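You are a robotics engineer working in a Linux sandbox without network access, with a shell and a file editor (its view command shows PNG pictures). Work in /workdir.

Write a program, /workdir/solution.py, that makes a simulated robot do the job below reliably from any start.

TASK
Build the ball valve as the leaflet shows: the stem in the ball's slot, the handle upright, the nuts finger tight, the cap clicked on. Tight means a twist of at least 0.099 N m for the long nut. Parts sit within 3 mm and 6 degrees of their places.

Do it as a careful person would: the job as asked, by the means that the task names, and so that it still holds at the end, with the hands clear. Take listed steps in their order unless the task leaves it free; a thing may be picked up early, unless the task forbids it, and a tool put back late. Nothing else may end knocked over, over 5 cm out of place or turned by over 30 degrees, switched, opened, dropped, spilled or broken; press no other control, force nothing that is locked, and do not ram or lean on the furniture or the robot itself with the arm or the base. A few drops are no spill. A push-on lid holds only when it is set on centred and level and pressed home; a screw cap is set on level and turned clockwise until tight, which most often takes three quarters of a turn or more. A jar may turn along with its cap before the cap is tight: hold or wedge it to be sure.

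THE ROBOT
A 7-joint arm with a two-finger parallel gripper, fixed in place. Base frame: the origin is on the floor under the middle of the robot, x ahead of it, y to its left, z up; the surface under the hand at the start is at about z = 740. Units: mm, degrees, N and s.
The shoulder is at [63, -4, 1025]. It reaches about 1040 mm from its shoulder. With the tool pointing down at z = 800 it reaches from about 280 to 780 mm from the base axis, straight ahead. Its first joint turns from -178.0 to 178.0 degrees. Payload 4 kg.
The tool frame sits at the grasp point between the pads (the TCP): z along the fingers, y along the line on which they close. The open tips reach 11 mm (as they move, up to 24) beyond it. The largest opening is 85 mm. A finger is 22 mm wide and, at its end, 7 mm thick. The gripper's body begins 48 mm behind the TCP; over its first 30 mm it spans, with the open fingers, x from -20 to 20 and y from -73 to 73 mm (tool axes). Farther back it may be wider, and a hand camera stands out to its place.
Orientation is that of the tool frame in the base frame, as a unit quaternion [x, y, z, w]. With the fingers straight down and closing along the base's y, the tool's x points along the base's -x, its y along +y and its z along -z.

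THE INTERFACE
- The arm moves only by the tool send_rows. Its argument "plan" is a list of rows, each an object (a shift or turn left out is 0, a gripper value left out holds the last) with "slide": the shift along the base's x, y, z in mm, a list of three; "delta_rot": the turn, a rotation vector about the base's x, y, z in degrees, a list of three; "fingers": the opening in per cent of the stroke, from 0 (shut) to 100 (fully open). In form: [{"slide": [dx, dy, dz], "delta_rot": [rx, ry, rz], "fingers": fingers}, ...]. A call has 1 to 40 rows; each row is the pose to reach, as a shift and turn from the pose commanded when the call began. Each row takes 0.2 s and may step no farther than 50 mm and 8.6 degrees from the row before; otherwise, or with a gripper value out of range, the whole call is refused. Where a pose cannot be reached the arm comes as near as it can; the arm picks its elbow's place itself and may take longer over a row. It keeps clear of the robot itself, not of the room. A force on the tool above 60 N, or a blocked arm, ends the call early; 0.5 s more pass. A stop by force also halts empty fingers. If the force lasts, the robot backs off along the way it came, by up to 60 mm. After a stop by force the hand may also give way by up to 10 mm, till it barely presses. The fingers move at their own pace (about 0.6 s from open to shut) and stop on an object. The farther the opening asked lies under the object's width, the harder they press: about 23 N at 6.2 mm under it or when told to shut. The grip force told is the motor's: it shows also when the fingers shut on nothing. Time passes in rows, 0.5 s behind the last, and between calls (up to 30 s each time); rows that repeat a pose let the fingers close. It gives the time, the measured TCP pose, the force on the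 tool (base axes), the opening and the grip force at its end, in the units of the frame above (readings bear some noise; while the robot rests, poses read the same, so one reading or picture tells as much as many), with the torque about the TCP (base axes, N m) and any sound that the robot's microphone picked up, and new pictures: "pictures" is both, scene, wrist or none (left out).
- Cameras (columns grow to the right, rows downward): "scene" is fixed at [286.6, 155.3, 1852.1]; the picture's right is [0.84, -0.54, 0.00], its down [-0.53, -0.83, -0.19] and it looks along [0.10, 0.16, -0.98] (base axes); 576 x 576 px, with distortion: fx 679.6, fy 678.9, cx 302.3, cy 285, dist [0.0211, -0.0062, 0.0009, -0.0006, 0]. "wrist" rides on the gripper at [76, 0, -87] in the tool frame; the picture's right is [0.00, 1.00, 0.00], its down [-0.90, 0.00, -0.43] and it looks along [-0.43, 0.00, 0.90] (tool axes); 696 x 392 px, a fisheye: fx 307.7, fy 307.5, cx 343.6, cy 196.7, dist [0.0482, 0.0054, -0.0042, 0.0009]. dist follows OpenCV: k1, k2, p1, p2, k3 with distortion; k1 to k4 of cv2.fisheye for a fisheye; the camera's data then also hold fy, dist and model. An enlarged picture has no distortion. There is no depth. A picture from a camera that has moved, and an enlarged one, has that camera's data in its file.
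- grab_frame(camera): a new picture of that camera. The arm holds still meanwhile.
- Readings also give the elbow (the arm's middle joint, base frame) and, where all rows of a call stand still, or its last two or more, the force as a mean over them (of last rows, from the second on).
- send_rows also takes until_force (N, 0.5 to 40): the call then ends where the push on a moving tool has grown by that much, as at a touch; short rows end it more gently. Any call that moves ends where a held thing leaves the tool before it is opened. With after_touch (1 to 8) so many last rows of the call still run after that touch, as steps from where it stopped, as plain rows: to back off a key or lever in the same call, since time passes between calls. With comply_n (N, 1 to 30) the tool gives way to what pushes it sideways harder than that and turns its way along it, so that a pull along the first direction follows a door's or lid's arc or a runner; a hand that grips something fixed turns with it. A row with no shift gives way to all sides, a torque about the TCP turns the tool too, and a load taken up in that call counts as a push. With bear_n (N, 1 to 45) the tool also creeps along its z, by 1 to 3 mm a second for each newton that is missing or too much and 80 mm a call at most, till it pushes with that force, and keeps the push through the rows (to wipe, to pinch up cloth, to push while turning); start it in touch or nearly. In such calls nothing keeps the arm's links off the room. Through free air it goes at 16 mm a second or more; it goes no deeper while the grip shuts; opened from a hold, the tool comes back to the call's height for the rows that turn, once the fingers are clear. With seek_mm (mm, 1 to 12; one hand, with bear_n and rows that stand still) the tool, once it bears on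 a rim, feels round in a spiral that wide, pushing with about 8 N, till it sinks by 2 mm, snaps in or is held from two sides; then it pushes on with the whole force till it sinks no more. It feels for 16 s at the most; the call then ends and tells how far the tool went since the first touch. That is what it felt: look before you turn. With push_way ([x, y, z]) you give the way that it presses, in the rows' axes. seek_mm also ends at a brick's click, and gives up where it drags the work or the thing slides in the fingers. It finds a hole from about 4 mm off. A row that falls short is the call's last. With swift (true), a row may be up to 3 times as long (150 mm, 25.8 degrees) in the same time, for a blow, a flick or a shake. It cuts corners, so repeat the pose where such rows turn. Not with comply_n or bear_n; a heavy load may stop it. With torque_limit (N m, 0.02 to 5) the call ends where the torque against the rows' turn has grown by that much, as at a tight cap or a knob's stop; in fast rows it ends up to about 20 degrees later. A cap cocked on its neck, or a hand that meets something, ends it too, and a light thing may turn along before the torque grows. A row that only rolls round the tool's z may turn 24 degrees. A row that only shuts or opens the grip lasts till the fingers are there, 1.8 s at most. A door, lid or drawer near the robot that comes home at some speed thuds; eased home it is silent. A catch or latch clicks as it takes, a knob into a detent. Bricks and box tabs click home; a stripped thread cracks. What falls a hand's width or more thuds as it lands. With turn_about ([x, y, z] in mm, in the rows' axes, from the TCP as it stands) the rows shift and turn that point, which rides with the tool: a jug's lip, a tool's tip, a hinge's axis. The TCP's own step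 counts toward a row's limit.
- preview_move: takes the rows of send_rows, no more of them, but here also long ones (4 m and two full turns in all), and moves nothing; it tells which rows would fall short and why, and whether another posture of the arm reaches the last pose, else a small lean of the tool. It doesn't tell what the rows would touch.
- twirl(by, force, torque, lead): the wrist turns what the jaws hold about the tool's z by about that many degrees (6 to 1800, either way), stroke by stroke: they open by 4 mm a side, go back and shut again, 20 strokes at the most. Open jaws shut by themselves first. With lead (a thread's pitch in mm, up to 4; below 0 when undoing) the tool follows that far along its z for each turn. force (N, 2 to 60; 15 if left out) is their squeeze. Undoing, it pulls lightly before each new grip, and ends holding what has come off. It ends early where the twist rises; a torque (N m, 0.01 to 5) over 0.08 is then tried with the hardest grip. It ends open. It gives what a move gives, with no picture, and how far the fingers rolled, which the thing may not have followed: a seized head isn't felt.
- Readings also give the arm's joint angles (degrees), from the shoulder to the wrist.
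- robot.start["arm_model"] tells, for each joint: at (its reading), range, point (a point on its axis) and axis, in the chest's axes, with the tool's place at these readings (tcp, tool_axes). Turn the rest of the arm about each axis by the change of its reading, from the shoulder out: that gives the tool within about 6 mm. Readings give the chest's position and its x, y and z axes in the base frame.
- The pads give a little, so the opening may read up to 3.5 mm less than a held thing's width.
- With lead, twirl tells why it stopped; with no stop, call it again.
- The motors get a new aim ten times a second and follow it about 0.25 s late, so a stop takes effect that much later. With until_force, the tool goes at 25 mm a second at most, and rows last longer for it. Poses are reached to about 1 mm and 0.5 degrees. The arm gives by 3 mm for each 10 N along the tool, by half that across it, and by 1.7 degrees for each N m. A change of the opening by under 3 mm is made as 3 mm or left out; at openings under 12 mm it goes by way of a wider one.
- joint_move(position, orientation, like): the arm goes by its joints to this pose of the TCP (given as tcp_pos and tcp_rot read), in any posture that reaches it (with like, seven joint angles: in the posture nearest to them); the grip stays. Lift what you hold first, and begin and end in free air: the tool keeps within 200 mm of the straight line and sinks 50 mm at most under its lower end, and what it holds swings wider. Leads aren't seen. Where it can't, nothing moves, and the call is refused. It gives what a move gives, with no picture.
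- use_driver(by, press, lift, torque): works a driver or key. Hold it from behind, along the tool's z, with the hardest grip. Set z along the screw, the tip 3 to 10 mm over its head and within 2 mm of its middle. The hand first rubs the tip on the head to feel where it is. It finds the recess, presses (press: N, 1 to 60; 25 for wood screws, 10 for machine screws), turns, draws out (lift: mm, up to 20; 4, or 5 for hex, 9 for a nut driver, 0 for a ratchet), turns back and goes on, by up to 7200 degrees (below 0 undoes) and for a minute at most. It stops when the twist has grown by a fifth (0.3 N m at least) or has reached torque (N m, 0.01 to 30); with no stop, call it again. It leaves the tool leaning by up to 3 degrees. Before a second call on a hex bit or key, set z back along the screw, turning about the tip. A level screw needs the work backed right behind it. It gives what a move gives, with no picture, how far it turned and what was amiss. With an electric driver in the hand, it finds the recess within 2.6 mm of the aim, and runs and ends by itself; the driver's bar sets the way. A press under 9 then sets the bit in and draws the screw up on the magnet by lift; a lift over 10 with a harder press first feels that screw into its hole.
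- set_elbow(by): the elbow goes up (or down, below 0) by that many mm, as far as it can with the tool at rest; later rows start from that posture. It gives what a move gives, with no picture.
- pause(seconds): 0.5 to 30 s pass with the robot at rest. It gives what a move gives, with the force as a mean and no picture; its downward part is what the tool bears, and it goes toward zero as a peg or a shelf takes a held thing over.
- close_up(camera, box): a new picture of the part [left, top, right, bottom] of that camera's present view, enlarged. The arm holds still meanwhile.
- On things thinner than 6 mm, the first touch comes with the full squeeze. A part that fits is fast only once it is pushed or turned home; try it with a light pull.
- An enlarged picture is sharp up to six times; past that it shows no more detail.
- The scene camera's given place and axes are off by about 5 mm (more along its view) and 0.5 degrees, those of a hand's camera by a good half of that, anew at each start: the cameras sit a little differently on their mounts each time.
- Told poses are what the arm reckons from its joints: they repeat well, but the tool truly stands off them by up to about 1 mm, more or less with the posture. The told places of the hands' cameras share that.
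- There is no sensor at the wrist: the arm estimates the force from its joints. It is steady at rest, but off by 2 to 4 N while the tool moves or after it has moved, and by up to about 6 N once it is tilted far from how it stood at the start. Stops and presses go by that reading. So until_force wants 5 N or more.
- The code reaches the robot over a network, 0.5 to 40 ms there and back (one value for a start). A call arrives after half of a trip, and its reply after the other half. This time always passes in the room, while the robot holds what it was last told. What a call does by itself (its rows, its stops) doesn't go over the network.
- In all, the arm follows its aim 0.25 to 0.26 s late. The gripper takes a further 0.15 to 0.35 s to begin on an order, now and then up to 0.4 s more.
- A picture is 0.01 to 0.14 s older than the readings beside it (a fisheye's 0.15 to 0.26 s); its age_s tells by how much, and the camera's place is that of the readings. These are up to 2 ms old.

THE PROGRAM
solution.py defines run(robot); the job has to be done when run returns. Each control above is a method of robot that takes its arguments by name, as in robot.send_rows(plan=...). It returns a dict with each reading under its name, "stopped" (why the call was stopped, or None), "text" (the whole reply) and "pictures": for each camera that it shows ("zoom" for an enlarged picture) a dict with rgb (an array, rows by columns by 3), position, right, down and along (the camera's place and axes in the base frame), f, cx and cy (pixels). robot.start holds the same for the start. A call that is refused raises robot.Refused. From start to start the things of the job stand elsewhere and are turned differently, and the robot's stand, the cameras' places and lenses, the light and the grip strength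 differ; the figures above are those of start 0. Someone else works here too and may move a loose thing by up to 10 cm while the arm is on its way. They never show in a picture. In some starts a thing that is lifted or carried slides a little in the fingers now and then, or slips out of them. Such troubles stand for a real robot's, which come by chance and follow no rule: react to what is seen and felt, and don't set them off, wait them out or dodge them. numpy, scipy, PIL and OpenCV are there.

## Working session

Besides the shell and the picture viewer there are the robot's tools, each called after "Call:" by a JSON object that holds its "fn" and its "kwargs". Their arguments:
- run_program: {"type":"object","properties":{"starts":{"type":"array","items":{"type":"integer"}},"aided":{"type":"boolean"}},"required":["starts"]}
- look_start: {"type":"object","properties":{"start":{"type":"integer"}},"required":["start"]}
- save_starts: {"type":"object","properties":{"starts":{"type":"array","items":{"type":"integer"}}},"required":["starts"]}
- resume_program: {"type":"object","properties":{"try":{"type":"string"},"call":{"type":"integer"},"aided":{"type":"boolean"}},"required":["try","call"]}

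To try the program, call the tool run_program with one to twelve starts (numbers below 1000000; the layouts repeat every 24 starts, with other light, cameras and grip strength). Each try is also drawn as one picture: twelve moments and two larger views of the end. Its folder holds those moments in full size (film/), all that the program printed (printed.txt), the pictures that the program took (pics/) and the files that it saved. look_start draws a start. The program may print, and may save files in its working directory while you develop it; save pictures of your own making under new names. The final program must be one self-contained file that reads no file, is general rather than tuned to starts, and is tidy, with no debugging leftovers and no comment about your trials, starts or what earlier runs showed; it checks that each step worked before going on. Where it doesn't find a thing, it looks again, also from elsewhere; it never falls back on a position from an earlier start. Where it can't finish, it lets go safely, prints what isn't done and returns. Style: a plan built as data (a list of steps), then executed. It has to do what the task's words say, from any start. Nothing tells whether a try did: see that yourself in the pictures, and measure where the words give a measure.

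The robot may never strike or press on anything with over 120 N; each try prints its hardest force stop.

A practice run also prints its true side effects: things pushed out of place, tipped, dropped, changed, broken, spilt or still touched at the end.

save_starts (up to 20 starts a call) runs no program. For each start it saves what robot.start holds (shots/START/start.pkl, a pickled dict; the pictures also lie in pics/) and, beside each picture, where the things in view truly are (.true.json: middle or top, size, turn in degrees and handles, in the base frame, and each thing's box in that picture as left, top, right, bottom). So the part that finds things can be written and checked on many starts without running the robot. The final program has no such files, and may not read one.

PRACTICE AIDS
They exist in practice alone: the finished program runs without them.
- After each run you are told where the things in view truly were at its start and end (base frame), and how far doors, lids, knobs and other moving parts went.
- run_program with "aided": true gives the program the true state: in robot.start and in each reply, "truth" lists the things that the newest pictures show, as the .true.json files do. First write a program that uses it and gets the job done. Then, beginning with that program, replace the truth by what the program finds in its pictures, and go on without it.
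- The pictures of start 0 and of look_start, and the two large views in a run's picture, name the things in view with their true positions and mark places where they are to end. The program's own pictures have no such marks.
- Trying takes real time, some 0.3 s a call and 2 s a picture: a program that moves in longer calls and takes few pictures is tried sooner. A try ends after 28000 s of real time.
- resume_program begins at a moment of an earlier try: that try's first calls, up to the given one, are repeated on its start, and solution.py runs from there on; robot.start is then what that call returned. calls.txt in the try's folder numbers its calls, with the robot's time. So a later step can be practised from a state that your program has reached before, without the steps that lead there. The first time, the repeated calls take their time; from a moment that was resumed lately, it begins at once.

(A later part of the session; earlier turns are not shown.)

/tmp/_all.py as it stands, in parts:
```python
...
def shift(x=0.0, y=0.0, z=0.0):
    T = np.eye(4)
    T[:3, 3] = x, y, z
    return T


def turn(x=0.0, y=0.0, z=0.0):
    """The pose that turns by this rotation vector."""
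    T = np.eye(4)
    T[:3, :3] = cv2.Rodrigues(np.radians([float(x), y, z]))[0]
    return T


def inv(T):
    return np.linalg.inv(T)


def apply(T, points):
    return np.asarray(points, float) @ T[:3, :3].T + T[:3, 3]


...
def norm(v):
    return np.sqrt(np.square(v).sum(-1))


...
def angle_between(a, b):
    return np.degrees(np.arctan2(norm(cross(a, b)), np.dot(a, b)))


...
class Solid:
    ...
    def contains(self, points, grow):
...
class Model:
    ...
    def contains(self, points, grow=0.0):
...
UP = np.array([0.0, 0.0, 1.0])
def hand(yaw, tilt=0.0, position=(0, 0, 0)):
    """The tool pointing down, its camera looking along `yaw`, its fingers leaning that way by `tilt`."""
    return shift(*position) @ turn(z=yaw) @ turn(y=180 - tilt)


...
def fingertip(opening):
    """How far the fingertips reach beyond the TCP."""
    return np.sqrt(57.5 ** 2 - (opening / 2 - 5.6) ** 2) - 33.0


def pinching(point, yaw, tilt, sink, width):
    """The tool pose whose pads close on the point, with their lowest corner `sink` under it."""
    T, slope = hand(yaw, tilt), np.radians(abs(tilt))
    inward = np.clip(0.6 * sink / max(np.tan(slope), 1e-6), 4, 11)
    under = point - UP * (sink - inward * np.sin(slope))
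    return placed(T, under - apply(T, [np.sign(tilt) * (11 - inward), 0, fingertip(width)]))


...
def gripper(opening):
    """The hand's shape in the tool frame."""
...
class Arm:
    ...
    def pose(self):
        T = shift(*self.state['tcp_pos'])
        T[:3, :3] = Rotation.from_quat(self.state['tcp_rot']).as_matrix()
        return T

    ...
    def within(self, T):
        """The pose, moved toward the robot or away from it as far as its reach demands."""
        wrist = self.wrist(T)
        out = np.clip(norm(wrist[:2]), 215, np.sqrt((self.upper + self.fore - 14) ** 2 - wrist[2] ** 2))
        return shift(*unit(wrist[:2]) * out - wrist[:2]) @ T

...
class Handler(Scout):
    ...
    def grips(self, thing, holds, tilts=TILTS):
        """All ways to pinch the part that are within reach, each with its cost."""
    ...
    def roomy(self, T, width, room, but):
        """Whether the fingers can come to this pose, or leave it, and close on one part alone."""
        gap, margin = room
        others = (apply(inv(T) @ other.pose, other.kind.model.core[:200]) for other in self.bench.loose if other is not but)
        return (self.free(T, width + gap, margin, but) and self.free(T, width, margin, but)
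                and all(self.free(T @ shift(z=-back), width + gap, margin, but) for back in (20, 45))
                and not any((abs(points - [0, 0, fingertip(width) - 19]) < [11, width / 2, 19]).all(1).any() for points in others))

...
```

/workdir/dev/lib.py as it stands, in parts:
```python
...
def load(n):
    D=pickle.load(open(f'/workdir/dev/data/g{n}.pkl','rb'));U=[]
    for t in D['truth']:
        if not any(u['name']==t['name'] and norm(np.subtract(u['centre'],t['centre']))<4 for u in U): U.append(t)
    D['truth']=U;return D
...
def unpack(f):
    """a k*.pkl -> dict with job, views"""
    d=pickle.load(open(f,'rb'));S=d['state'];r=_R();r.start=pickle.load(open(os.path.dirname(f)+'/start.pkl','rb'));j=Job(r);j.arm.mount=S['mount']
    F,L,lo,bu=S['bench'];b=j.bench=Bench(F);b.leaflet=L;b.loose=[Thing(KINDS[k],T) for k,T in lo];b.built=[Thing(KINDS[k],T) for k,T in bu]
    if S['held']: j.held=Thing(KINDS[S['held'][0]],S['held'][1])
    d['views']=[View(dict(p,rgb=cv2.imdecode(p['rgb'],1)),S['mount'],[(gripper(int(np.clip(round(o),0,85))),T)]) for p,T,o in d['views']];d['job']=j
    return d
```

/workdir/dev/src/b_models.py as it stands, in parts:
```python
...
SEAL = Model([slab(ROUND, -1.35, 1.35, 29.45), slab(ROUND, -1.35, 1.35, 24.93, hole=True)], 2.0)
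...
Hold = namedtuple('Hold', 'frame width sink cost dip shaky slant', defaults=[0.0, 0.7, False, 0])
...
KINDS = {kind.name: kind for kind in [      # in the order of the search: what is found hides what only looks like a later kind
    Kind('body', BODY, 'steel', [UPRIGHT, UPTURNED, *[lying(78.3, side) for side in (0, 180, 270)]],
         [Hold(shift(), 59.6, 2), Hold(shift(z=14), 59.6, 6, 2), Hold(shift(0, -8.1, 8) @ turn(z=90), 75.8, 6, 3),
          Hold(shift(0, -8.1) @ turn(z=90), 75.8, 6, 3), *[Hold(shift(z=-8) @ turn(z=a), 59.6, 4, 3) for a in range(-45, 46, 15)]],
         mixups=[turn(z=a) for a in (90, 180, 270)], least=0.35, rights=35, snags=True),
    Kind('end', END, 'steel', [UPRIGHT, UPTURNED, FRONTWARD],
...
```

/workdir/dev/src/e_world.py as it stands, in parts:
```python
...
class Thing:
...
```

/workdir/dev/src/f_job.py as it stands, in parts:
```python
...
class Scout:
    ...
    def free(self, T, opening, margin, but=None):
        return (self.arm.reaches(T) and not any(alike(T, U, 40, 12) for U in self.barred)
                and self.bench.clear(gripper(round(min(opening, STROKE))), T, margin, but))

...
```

```bash
cd /workdir/dev; cat > t32.py <<'EOF'
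from lib import *
import time,sys
kind=KINDS['seal'];states=[];seen=[]
for f in sorted(glob.glob('../runs/04[89]_start*/k*_measure.pkl')):
    d=pickle.load(open(f,'rb'))
    if d['kind']!='seal' or d['state']['bench'][3]: continue
    F=inv(d['state']['bench'][0]);T=F@d['pose'];run=f.split('/')[2]
    if not(28.5<T[2,3]<35 and 35<norm(T[:2,3])<60): continue
    if any(r==run and norm(p-T[:3,3])<4 for r,p in seen): continue
    seen.append((run,T[:3,3]));states.append((f,T))
pickle.dump(states,open('/tmp/states.pkl','wb'));print(len(states))
d=unpack(states[0][0]);j=d['job'];b=j.bench;b.loose=[];F=b.fixture;j.arm.aim=j.arm.within(F@hand(90,0,(0,-120,330)))
fam={}
for skew in (0,-15,15,-30,30):
  for off in (0,-7,7):
    fam[skew,off]=[Hold(shift(26.5)@turn(y=a)@turn(z=skew)@shift(y=off),5.5,s,0,slant=abs(a)) for a in range(-45,91,15) for s in (5,2)]
for f,T in [s for s in states if abs(s[1][0,3])<33]:
    th=Thing(kind,F@T);row={}
    for k,holds in fam.items():
        best=[]
        for c,g in j.grips(th,holds,(0,20,-20,40,-40)):
            inpad=apply(inv(g.pose)@th.pose,SEAL.core);n=((abs(inpad[:,0])<10)&(abs(inpad[:,1])<6)&(inpad[:,2]<fingertip(5)-.5)&(inpad[:,2]>0)).sum()
            if n<30: continue
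            for o in (12,16,21):
                if not SEAL.contains(apply(inv(g.carry),gripper(o).points),0.7).any():
                    if j.free(g.pose,o,2.0): best.append((o,g.hold.slant,g.hold.sink))
                    break
        if best: row[k]=(len(best),min(best))
    print(f[8:19],T[:3,3].round(),row,flush=True)
EOF
timeout 570 python3 t32.py
```

```text
22
048_start25 [-33.  30.  32.] {(0, 0): (6, (12, 30, 5)), (0, -7): (16, (12, 15, 2)), (-15, -7): (6, (12, 30, 5)), (15, 0): (20, (12, 15, 2)), (15, -7): (20, (12, 30, 2)), (15, 7): (6, (12, 30, 5)), (30, 0): (22, (12, 30, 5)), (30, -7): (10, (16, 30, 2)), (30, 7): (12, (16, 15, 2))}
048_start26 [-26.  34.  31.] {(-15, -7): (2, (12, 30, 5))}
048_start27 [ 27. -33.  31.] {}
048_start31 [-28.  35.  30.] {(-30, 7): (2, (21, 30, 2)), (30, -7): (2, (16, 30, 2))}
048_start31 [-29.  37.  35.] {(0, -7): (2, (12, 15, 5)), (-15, 7): (4, (12, 30, 5)), (15, -7): (8, (21, 30, 5)), (-30, 7): (8, (12, 30, 5)), (30, 0): (18, (16, 30, 2)), (30, -7): (22, (12, 30, 5))}
048_start31 [-33.  37.  30.] {(-15, -7): (2, (12, 30, 5)), (15, -7): (22, (12, 30, 2)), (15, 7): (2, (12, 30, 5)), (-30, 7): (2, (21, 30, 2)), (30, 0): (36, (16, 30, 2)), (30, -7): (16, (16, 30, 2)), (30, 7): (18, (16, 30, 5))}
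048_start33 [-21.  33.  34.] {(-15, -7): (2, (12, 30, 5)), (-15, 7): (12, (16, 60, 2)), (-30, 0): (8, (16, 60, 5)), (-30, 7): (6, (12, 60, 5))}
048_start34 [-22.  30.  32.] {(-15, -7): (2, (12, 30, 5)), (15, 7): (2, (12, 30, 5)), (-30, 0): (2, (21, 60, 5)), (-30, 7): (6, (21, 60, 2))}
049_start24 [-28.  34.  31.] {(-15, -7): (2, (12, 30, 5)), (15, -7): (2, (16, 45, 2)), (-30, 7): (2, (21, 30, 2)), (30, 0): (2, (21, 45, 2)), (30, -7): (2, (16, 30, 2))}
049_start24 [-22.  35.  32.] {(-30, 0): (2, (16, 60, 2)), (-30, 7): (8, (12, 45, 5))}
049_start26 [-22.  39.  31.] {(0, 0): (2, (21, 15, 2)), (-15, 7): (2, (21, 15, 2)), (-30, 0): (6, (16, 15, 2)), (-30, 7): (4, (21, 45, 2)), (30, 0): (2, (21, 45, 2)), (30, -7): (2, (21, 45, 2)), (30, 7): (6, (21, 60, 5))}
049_start29 [-21. -38.  33.] {(15, -7): (4, (21, 45, 5)), (-30, 0): (2, (21, 60, 2)), (-30, -7): (4, (21, 60, 5)), (30, 0): (12, (16, 60, 2)), (30, -7): (10, (12, 45, 5)), (30, 7): (2, (21, 60, 5))}
049_start30 [-22.  39.  31.] {(-15, 7): (4, (16, 45, 2)), (-30, 0): (4, (16, 15, 2)), (-30, 7): (4, (21, 45, 2)), (30, 0): (6, (21, 45, 2)), (30, 7): (4, (21, 60, 5))}
```

```bash
cd /workdir/dev; cat > t33.py <<'EOF'
from lib import *
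import time,sys
kind=KINDS['seal'];states=pickle.load(open('/tmp/states.pkl','rb'))
for f,T in states:
    d=unpack(f);j=d['job'];b=j.bench;b.loose=[t for t in b.loose if t.kind is not kind];F=b.fixture;j.arm.aim=j.arm.within(F@hand(90,0,(0,-120,330)))
    th=Thing(kind,F@T);row={};t0=time.time()
    for a in (0,-20,20,40,-40):
        best=[]
        for S in kind.twins:
            U=th.pose@S@shift(26.2)@turn(y=a)
            if (th.pose@S)[2,2]<0: continue
            for side,tilt in product((90,-90),(0,20,-20,40,-40)):
                H=U@pinching(np.zeros(3),side,tilt,4,6.5);ln=angle_between(H[:3,2],-UP)
                if ln<55 and j.free(H,14,2.0) and not SEAL.contains(apply(inv(th.pose)@H,gripper(14).points),0.7).any() and j.roomy(H,7,(7,2),th): best.append((round(ln),tilt,*apply(inv(F),U[:3,3]).round().astype(int).tolist()))
        if best: row[a]=(len(best),min(best))
    print(f[8:19],T[:3,3].round(),row,round(time.time()-t0),flush=True)
EOF
timeout 570 python3 t33.py
```

```text
048_start25 [-33.  30.  32.] {20: (2, (22, -20, -46, 8, 39)), 40: (4, (19, -20, -42, 8, 42))} 1
048_start26 [-26.  34.  31.] {40: (2, (30, -40, -5, 49, 31))} 0
048_start27 [ 27. -33.  31.] {20: (2, (27, -40, 10, -53, 26)), 40: (6, (28, -40, 6, -49, 32))} 0
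048_start29 [-37.  25.  30.] {20: (2, (20, -20, -39, 1, 42))} 0
048_start30 [-42.  29.  31.] {0: (8, (26, -20, -65, 25, 20)), -20: (6, (39, -20, -50, 51, 20)), 20: (4, (41, -20, -65, 21, 21)), 40: (2, (35, -40, -30, 52, 31))} 1
048_start31 [-28.  35.  30.] {20: (2, (22, -40, -9, 53, 27)), 40: (4, (24, -40, -5, 47, 33))} 1
048_start31 [-29.  37.  35.] {0: (4, (23, -40, -14, 56, 25)), -20: (2, (51, -40, -31, 58, 19)), 20: (8, (22, -20, -52, 24, 37)), 40: (20, (27, -40, -52, 24, 37))} 1
048_start31 [-33.  37.  30.] {20: (8, (16, -40, -11, 52, 30)), 40: (14, (17, -40, -49, 18, 37))} 1
048_start33 [-21.  33.  34.] {20: (6, (9, -40, 3, 40, 40)), 40: (1, (39, 40, 0, 48, 30))} 0
048_start34 [-22.  30.  32.] {} 0
048_start35 [-36.  26.  32.] {20: (6, (19, -20, -42, 2, 42)), 40: (2, (21, -40, -48, 3, 36))} 0
048_start35 [-41.  29.  29.] {-20: (2, (46, -20, -45, 52, 17)), 20: (4, (11, -40, -52, 5, 32))} 0
049_start24 [-28.  34.  31.] {} 0
049_start24 [-22.  35.  32.] {} 0
049_start25 [-42.  26.  30.] {} 0
049_start26 [-22.  39.  31.] {0: (2, (24, -40, -7, 58, 21)), -20: (4, (23, -40, -15, 59, 16)), 20: (6, (19, -40, 1, 52, 30)), 40: (2, (34, -40, 1, 52, 30))} 1
049_start27 [ 35. -27.  31.] {20: (2, (18, -20, 41, -4, 41))} 0
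049_start27 [ 40. -29.  29.] {0: (2, (28, -40, 62, -21, 18)), -20: (2, (47, -20, 42, -53, 18)), 20: (2, (55, -20, 45, -5, 36)), 40: (2, (34, -40, 27, -53, 28))} 1
049_start29 [-21. -38.  33.] {} 0
049_start30 [-22.  39.  31.] {0: (6, (20, -40, -4, 57, 22)), -20: (12, (26, -40, -16, 60, 15)), 20: (8, (15, -40, 3, 49, 31)), 40: (6, (30, -40, 3, 49, 31))} 1
049_start33 [-42.  33.  31.] {0: (30, (10, -20, -59, 12, 29)), -20: (10, (34, -20, -52, 54, 20)), 20: (18, (26, -20, -32, 57, 28)), 40: (7, (31, -40, -25, 53, 33))} 2
049_start35 [-37.  32.  30.] {0: (2, (27, -40, -59, 26, 19)), 40: (2, (20, -40, -48, 9, 35))} 0
```

```bash
cd /workdir; wc -l dev/src/*.py
```

```text
  208 dev/src/a_geom.py
  146 dev/src/b_models.py
  278 dev/src/c_view.py
  243 dev/src/d_arm.py
  128 dev/src/e_world.py
  222 dev/src/f_job.py
  281 dev/src/g_build.py
  338 dev/src/h_job.py
 1844 total
```

```bash
cd /workdir; cat dev/src/g_build.py
```

```text
# ---------------------------------------------------------------- handling the parts

# The tool pose that takes a part, the part's pose in the tool frame, the hold, and the opening to come and go with.
Grip = namedtuple('Grip', 'pose carry hold opening')
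DOWNWARD, BACKWARD = -UP, np.array([0.0, 1.0, 0.0])
ROOMS = ((10, 2.5), (7, 1.5), (5, 0.6))         # how much wider than a part the fingers open, and how far they keep off all else
NUDGES = ((0, 0), (0, 0), (0.9, 0), (-0.9, 0), (0, 0.9), (0, -0.9), (1.3, 1.3), (-1.3, -1.3), (1.3, -1.3), (-1.3, 1.3))


def key(T):
    return (T.round(1) + 0.0).tobytes()


class Handler(Scout):
    """Picks parts up, sets them aside and brings them to their places."""

    def grips(self, thing, holds, tilts=TILTS):
        """All ways to pinch the part that are within reach, each with its cost."""
        kind, misses = thing.kind, self.bench.trouble(thing.place)
        for hold, S in product(holds, kind.twins):
            U = thing.pose @ S @ hold.frame
            if abs(U[2, 0]) > 0.135 or U[2, 3] > thing.top or (kind.thin and U[2, 2] < 0):
                continue
            for side, tilt in product((90, -90), (0,) if hold.shaky else tilts):
                H = pinching(U[:3, 3], heading(U[:3, 0]) + side, tilt, hold.sink, hold.width)
                carry = inv(H) @ thing.pose @ S
                if self.arm.reaches(H) and (kind.thin or between_pads(apply(carry, kind.model.points[::3]), hold.width)):
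                    tried = sum(1 if used is hold else 0.3 for T, used in misses if alike(H, T, 500, 25))
                    askew = abs(tilt) / (2 if kind.thin and hold.sink < 2 else 20) + 10 * abs(U[2, 0])
                    yield hold.cost + askew + self.arm.effort(H) + tried, Grip(H, carry, hold, None)

    def roomy(self, T, width, room, but):
        """Whether the fingers can come to this pose, or leave it, and close on one part alone."""
        gap, margin = room
        others = (apply(inv(T) @ other.pose, other.kind.model.core[:200]) for other in self.bench.loose if other is not but)
        return (self.free(T, width + gap, margin, but) and self.free(T, width, margin, but)
                and all(self.free(T @ shift(z=-back), width + gap, margin, but) for back in (20, 45))
                and not any((abs(points - [0, 0, fingertip(width) - 19]) < [11, width / 2, 19]).all(1).any() for points in others))

    def choose(self, thing, options, placing):
        """Of options (cost, grip, how), the cheapest that has room and for which `placing` finds the part's next pose."""
        taken, put = {}, {}
        options = [(cost + 1.5 * k, room, grip, how) for cost, grip, how in options for k, room in enumerate(ROOMS)]
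        for _, room, grip, how in sorted(options, key=lambda o: o[0]):
            taking, putting = (room, key(grip.pose)), (room, key(grip.carry), how)
            if put.get(putting, True) is not None:
                if taking not in taken:
                    fingers = apply(inv(grip.carry), gripper(round(min(grip.hold.width + room[0], STROKE))).points)
                    taken[taking] = not thing.kind.model.contains(fingers, 0.5).any() and self.roomy(grip.pose, grip.hold.width, room, thing)
                if taken[taking]:
                    put[putting] = placing(grip, how, room)
                    if put[putting] is not None:
                        return grip._replace(opening=grip.hold.width + room[0]), put[putting]
        return None

    def plan_fit(self, thing, place):
        """A grip with which the part can go straight to its place, and its pose there; or None."""
        kind, goal, way = thing.kind, self.bench.fixture @ place.goal, self.bench.fixture[:3, :3] @ place.way
        holds = [hold if place.sink is None else hold._replace(sink=place.sink) for hold in kind.holds if not (hold.shaky or hold.slant)]

        def leaning(Q, grip):
            """How far the hand leans there; at the front of the valve its camera has to look at it."""
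            T = Q @ inv(grip.carry)
            return 180 if T[:3, 0] @ way > 0.3 > abs(way[2]) else angle_between(T[:3, 2], -UP)

        def placing(grip, _, room):
            goals = [goal @ S for S in kind.twins[:kind.fold] if leaning(goal @ S, grip) < leaning(goal, grip) + 3]
            for Q in sorted(goals, key=lambda Q: self.arm.effort(Q @ inv(grip.carry))):
                poses = [shift(*-way * back) @ Q @ inv(grip.carry) for back in np.linspace(place.short, place.stops[0], 4)]
                if all(self.free(T, grip.hold.width + gap, room[1], thing) for gap in (room[0], 0) for T in poses):
                    return Q
            return None

        return self.choose(thing, [(cost + leaning(goal, grip) / 15, grip, None) for cost, grip in self.grips(thing, holds)
                                   if leaning(goal, grip) < place.lean], placing)

    def plan_aside(self, thing, place, last=False):
        """A grip, and a pose to put the part down in from which it can go on to its place; or None. The `last` such move
        has to turn it the right side up. A washer goes on a rib, where the fingers can reach under it."""
        kind, here, options, prospects = thing.kind, thing.pose, [], {}
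        spots = self.bench.perches(thing) if kind.model is WASHER else self.bench.free_spots(thing.place, self.arm.shoulder)
        tops = [(place.askew(rest) // 12, S[:3, :3] @ rest[2, :3])
                for rest in kind.rests for S in kind.twins[::max(kind.fold // 2, 1)]] + [(16, None)] * (not kind.thin)
        for (cost, grip), (loss, top) in product(self.grips(thing, kind.holds), tops):
            up = grip.pose[2, :3] if top is None else grip.carry[:3, :3] @ top
            for tilt in {np.clip(tilt_for(up), -most, most) for most in (30, 40, 50, 55)}:
                off = angle_between(hand(0, tilt)[:3, :3] @ up, UP)
                if (not last and off < 4) if loss else off < kind.rights:
                    options.append((cost + loss + abs(tilt) / 30 + (tilt > 30) + off / 8, grip, tilt))

        def leads_on(Q):
            there = key(kind.nearest(Q, here))
            if there not in prospects and len(prospects) < 24:
                thing.pose = Q
                prospects[there] = self.plan_fit(thing, place) or (place.askew(Q) > 45 and self.plan_aside(thing, place, True))
                thing.pose = here
            return prospects.get(there, True)

        def placing(grip, tilt, room):
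            falls = (0, 5, 10) if kind.model is SEAL else (0,)
            return next((Q for fall in falls for Q in self.spare_poses(thing, grip, tilt, room, spots, fall)
                         if last or fall or 2 < place.askew(Q) < kind.rights or leads_on(Q)), None)

        return self.choose(thing, options, placing)

    def spare_poses(self, thing, grip, tilt, room, spots, fall=0.0):
        """Poses `fall` mm over the spots in which the tilted hand can leave the part."""
        model = thing.kind.model
        for spot in spots:
            poses = [hand(yaw, tilt) @ grip.carry for yaw in range(0, 360, 30)]
            poses = [placed(Q, spot - UP * (apply(Q, model.points)[:, 2].min() - Q[2, 3] - fall)) for Q in poses]
            for Q in sorted(poses, key=lambda Q: self.arm.effort(Q @ inv(grip.carry)))[:7]:
                if self.roomy(Q @ inv(grip.carry), grip.hold.width, room, thing) and self.bench.clear(model, Q, 5, thing):
                    yield Q

    def plan_shove(self, thing):
        """Where the shut fingers start, behind the part or on top of it, how far they have to go to meet it, and how far they
        then take it along, to where it can be gripped; or None."""
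        kind, bench, here, tries = thing.kind, self.bench, thing.pose, len(self.bench.trouble(thing.place))
        ground, top = bench.ground(thing.place), np.r_[thing.place[:2], thing.top]

        def strokes(way, far):
            starts = [(ground - way * (kind.model.radius + 14), 12)] + [(top, 0)] * (kind.model is not BALL)
            for (point, slack), tilt, yaw, aside in product(starts[::-1 if tries % 2 else 1], TILTS[:9], range(0, 360, 45), (0, 6, -6)):
                T = pinching(point + UP * 5 + cross(UP, way) * aside, heading(way) + yaw, tilt, 4, 0)
                course = [shift(*way * (far + slack) * share) @ T for share in (0, 1, 0.33, 0.66)]
                if all(self.free(U, 0, 1, thing) for U in [*course, *[U @ shift(z=-40) for U in course[:2]]]):
                    yield T, way * slack, way * far

        for far, bearing in product((12, 25, 60, 120), np.roll(range(0, 360, 30), 5 * tries)):
            way = apply(turn(z=heading(bench.fixture[:3, 0]) + bearing), [1, 0, 0])
            ends = [shift(*way * far * share) @ here for share in (0.3, 0.6, 1)]
            outward = way @ bench.fixture[:3, 1] < 0.1 and (inv(bench.fixture) @ ends[-1])[1, 3] < -200
            if outward or not all(bench.clear(kind.model, shift(z=1) @ T, 0.3, thing) and bench.vacant(kind, T, thing) for T in ends):
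                continue
            thing.pose = shift(z=min(bench.ground(ends[-1][:3, 3])[2] - ground[2], 0)) @ ends[-1]
            grips = [grip for cost, grip in self.grips(thing, kind.holds, (0, 30, -30)) if cost < 5]
            gained = any(self.roomy(grip.pose, grip.hold.width, ROOMS[1], thing) for grip in grips[::1 + len(grips) // 150])
            thing.pose = here
            if gained and (plan := next(strokes(way, far), None)):
                return plan
        return None

    def shove(self, thing):
        plan, arm = self.plan_shove(thing), self.arm
        self.bench.misses.append((shift(*thing.place), None))
        if plan:
            T, slack, stroke = plan
            self.handled.add(thing.kind)
            self.travel(T @ shift(z=-40), 0)
            if arm.touch(T, 8, 5) < 3:
                arm.go(shift(z=-2.5 * thing.kind.thin if slack.any() else -4.5) @ T)
                arm.move(slack + stroke, step=4, until_force=15)
                thing.pose = shift(*(arm.pose - T)[:2, 3] - slack[:2]) @ thing.pose
                arm.move(UP * 4 - slack / 4)
            arm.go(arm.aim @ shift(z=-40), step=15)

    def pick(self, thing, grip, away=UP * 25):
        """Take the part, after a last look from just over it."""
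        arm, bench, kind, hold, screens = self.arm, self.bench, thing.kind, grip.hold, self.bench.screens(thing)
        self.travel(grip.pose @ shift(z=-45), grip.opening)
        view = arm.look(thing.place, kind.model.radius + 14)
        T, agree = fit(kind.model, thing.pose, [view], (2, 2, 0.005, 0.005, 0.005, 0.05), (3, 1.6, 0.9, 0.5), screens)
        bench.misses.append((placed(grip.pose, thing.place), hold))
        if (agree < 0.6 and merit(kind, T, [view], agree, screens) < 0.6 * kind.least) or not alike(T, thing.pose, 4, 8):
            raise Setback(f'the {kind.name} has been moved')
        pose, thing.pose = T @ inv(thing.pose) @ grip.pose, T
        self.handled.add(kind)
        arm.go(pose @ shift(z=-45))
        if arm.touch(shift(z=2) @ pose, 9, 5) > 2:
            arm.go(pose @ shift(z=-45))
            raise Setback(f'the fingers met something beside the {kind.name}')
        arm.go(shift(z=-hold.dip) @ pose, hold.width + 5, step=3)
        arm.nip(hold.width) if hold.shaky else arm.pinch(hold.width, kind.thin)
        carry = inv(arm.pose) @ pose @ grip.carry
        carry[1, 3] = grip.carry[1, 3]
        if arm.holds(hold):
            arm.go(shift(*unit(away) * 4) @ pose, step=4)
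        if not arm.holds(hold):
            arm.go(shift(z=1) @ pose, max(grip.opening, arm.opening + 5))
            arm.go(pose @ shift(z=-45))
            raise Setback(f'the fingers did not get hold of the {kind.name}')
        bench.misses.pop()
        bench.loose.remove(thing)
        self.held, self.grip = Thing(kind, carry), grip
        arm.go(shift(*away) @ pose, step=13)
        self.check_hold()

    def take(self, thing, grip, pose):
        """Pick a part up that is to go to this pose, and return the pose. A seal that hangs on a lug of the body comes off
        over the stud and outward; a hexagon held by its corners may roll onto its flats."""
        out = thing.place - self.bench.deck
        if thing.kind.model is SEAL and norm(out[:2]) < 60 and -35 < out[2] < -8 and thing.place[2] > TABLE + 50:
            self.pick(thing, grip, UP * (TABLE + 123 - thing.top))
            self.arm.move(unit(out * [1, 1, 0]) * 45, step=5, until_force=12)
        else:
            self.pick(thing, grip)
        rolled = turn(z=30 if thing.kind.fold == 6 and self.arm.opening < grip.hold.width - 1.5 else 0)
        self.held.pose, self.grip = self.held.pose @ rolled, grip._replace(carry=grip.carry @ rolled)
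        return pose @ rolled

    def let_go(self):
        """Open, and draw the fingers back. Returns the part, where it was let go."""
        arm, thing = self.arm, Thing(self.held.kind, self.arm.pose @ self.held.pose)
        self.held = None
        arm.grip(self.grip.opening)
        if self.grip.hold.slant > 50:       # tip the standing ring over
            arm.go(arm.aim @ shift(y=28), step=6)
            thing.pose = shift(*arm.aim[:3, 1] * 29 - UP * 28) @ placed(UPRIGHT, thing.place)
        arm.go(arm.aim @ shift(z=-max(45, thing.kind.model.radius + 25)), step=15)
        return thing

    def put_down(self, pose):
        tool = pose @ inv(self.held.pose)
        self.travel(shift(z=25) @ tool)
        if self.arm.touch(shift(z=-1.5) @ tool, 6, 3) > 7 and self.balked is not self.held:
            self.balked = self.held
            self.bench.misses.append((shift(*self.bench.ground(pose[:3, 3])), None))
            raise Setback(f'something lies where the {self.held.kind.name} was to be put down')
        self.bench.loose.append(self.let_go())

    def line_up(self, place, goal):
        """From one picture of both, correct where the held part is and where it is to go. Returns the latter."""
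        arm, bench, kind = self.arm, self.bench, self.held.kind
        T = arm.pose @ self.held.pose
        view = arm.look(T[:3, 3], max(kind.model.radius + 16, 50))
        firm, slid = (fit(kind.model, T, [view], spread, reaches, bench.screens(), arm.pose) for spread, reaches in (
            ((1, 0.3, 0.02, 0.05, 0.05, 0.05), (2, 1, 0.5)), ((4, 1, 4, 1, 8, 1), (7, 4, 2, 1, 0.5))))
        T, agree = slid if slid[1] > firm[1] + 0.1 else firm
        if agree < 0.5 * kind.least:
            raise Setback(f'the {kind.name} does not sit in the fingers as it should')
        self.held.pose = inv(arm.pose) @ T
        onto = next((thing for thing in bench.built if thing.kind.name == place.onto), Thing(BASE, bench.fixture))
        screens = [shape for shape in bench.screens() if shape[0] is not onto.kind.model] + [(kind.model, T)]
        seen, agree = fit(onto.kind.model, onto.pose, [view], (1, 1, 0.02, 0.005, 0.005, 0.2), (1.6, 0.9, 0.5), screens)
        return seen @ inv(onto.pose) @ goal if agree > 0.2 and alike(seen, onto.pose, 2.5, 3) else goal

    def insert(self, place, goal):
        """Bring the held part to its place, and keep hold of it."""
        arm, axes = self.arm, self.bench.fixture[:3, :3]
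        way = axes @ place.way
        sideways = np.array([axes[:, 0], cross(way, axes[:, 0])])

        def at(pose, back):
            return shift(*-way * back) @ pose @ inv(self.held.pose)

        def left(pose):
            return (pose - arm.pose @ self.held.pose)[:3, 3] @ way

        def sight():
            seen = self.line_up(place, goal)
            T = at(seen, place.short)
            if not alike(self.held.pose, self.grip.carry, 3, 4) and (
                    angle_between(T[:3, 2], -UP) > place.lean + 4 or not self.free(T, self.grip.hold.width, -0.5)):
                raise Setback(f'the {self.held.kind.name} has slid in the fingers')
            return seen

        self.travel(at(goal, place.stops[0]))
        entry = arm.aim
        try:
            for before, stop in zip(place.stops, place.stops[1:]):
                seen = sight()
                arm.go(at(seen, before))
                arm.touch(at(seen, stop), 8, 5)
                self.check_hold()
            for nudge in NUDGES:
                seen = shift(*nudge @ sideways) @ sight()
                arm.go(at(seen, place.stops[-1]), step=5)
                depths = np.arange(-place.past, place.short, 0.25)
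                back = next((back for back in depths if self.free(at(seen, back), self.grip.hold.width, 0)), place.short - 1)
                arm.go(at(seen, back), step=2, until_force=8 if place.way is DOWNWARD else 13)
                self.check_hold()
                if left(seen) < place.short:
                    return
                arm.go(at(seen, place.stops[-1]), step=5)
            raise Setback(f'the {self.held.kind.name} does not go in')
        except Setback:
            arm.move(way * min((entry - arm.aim)[:3, 3] @ way, 0), step=8)
            raise
```

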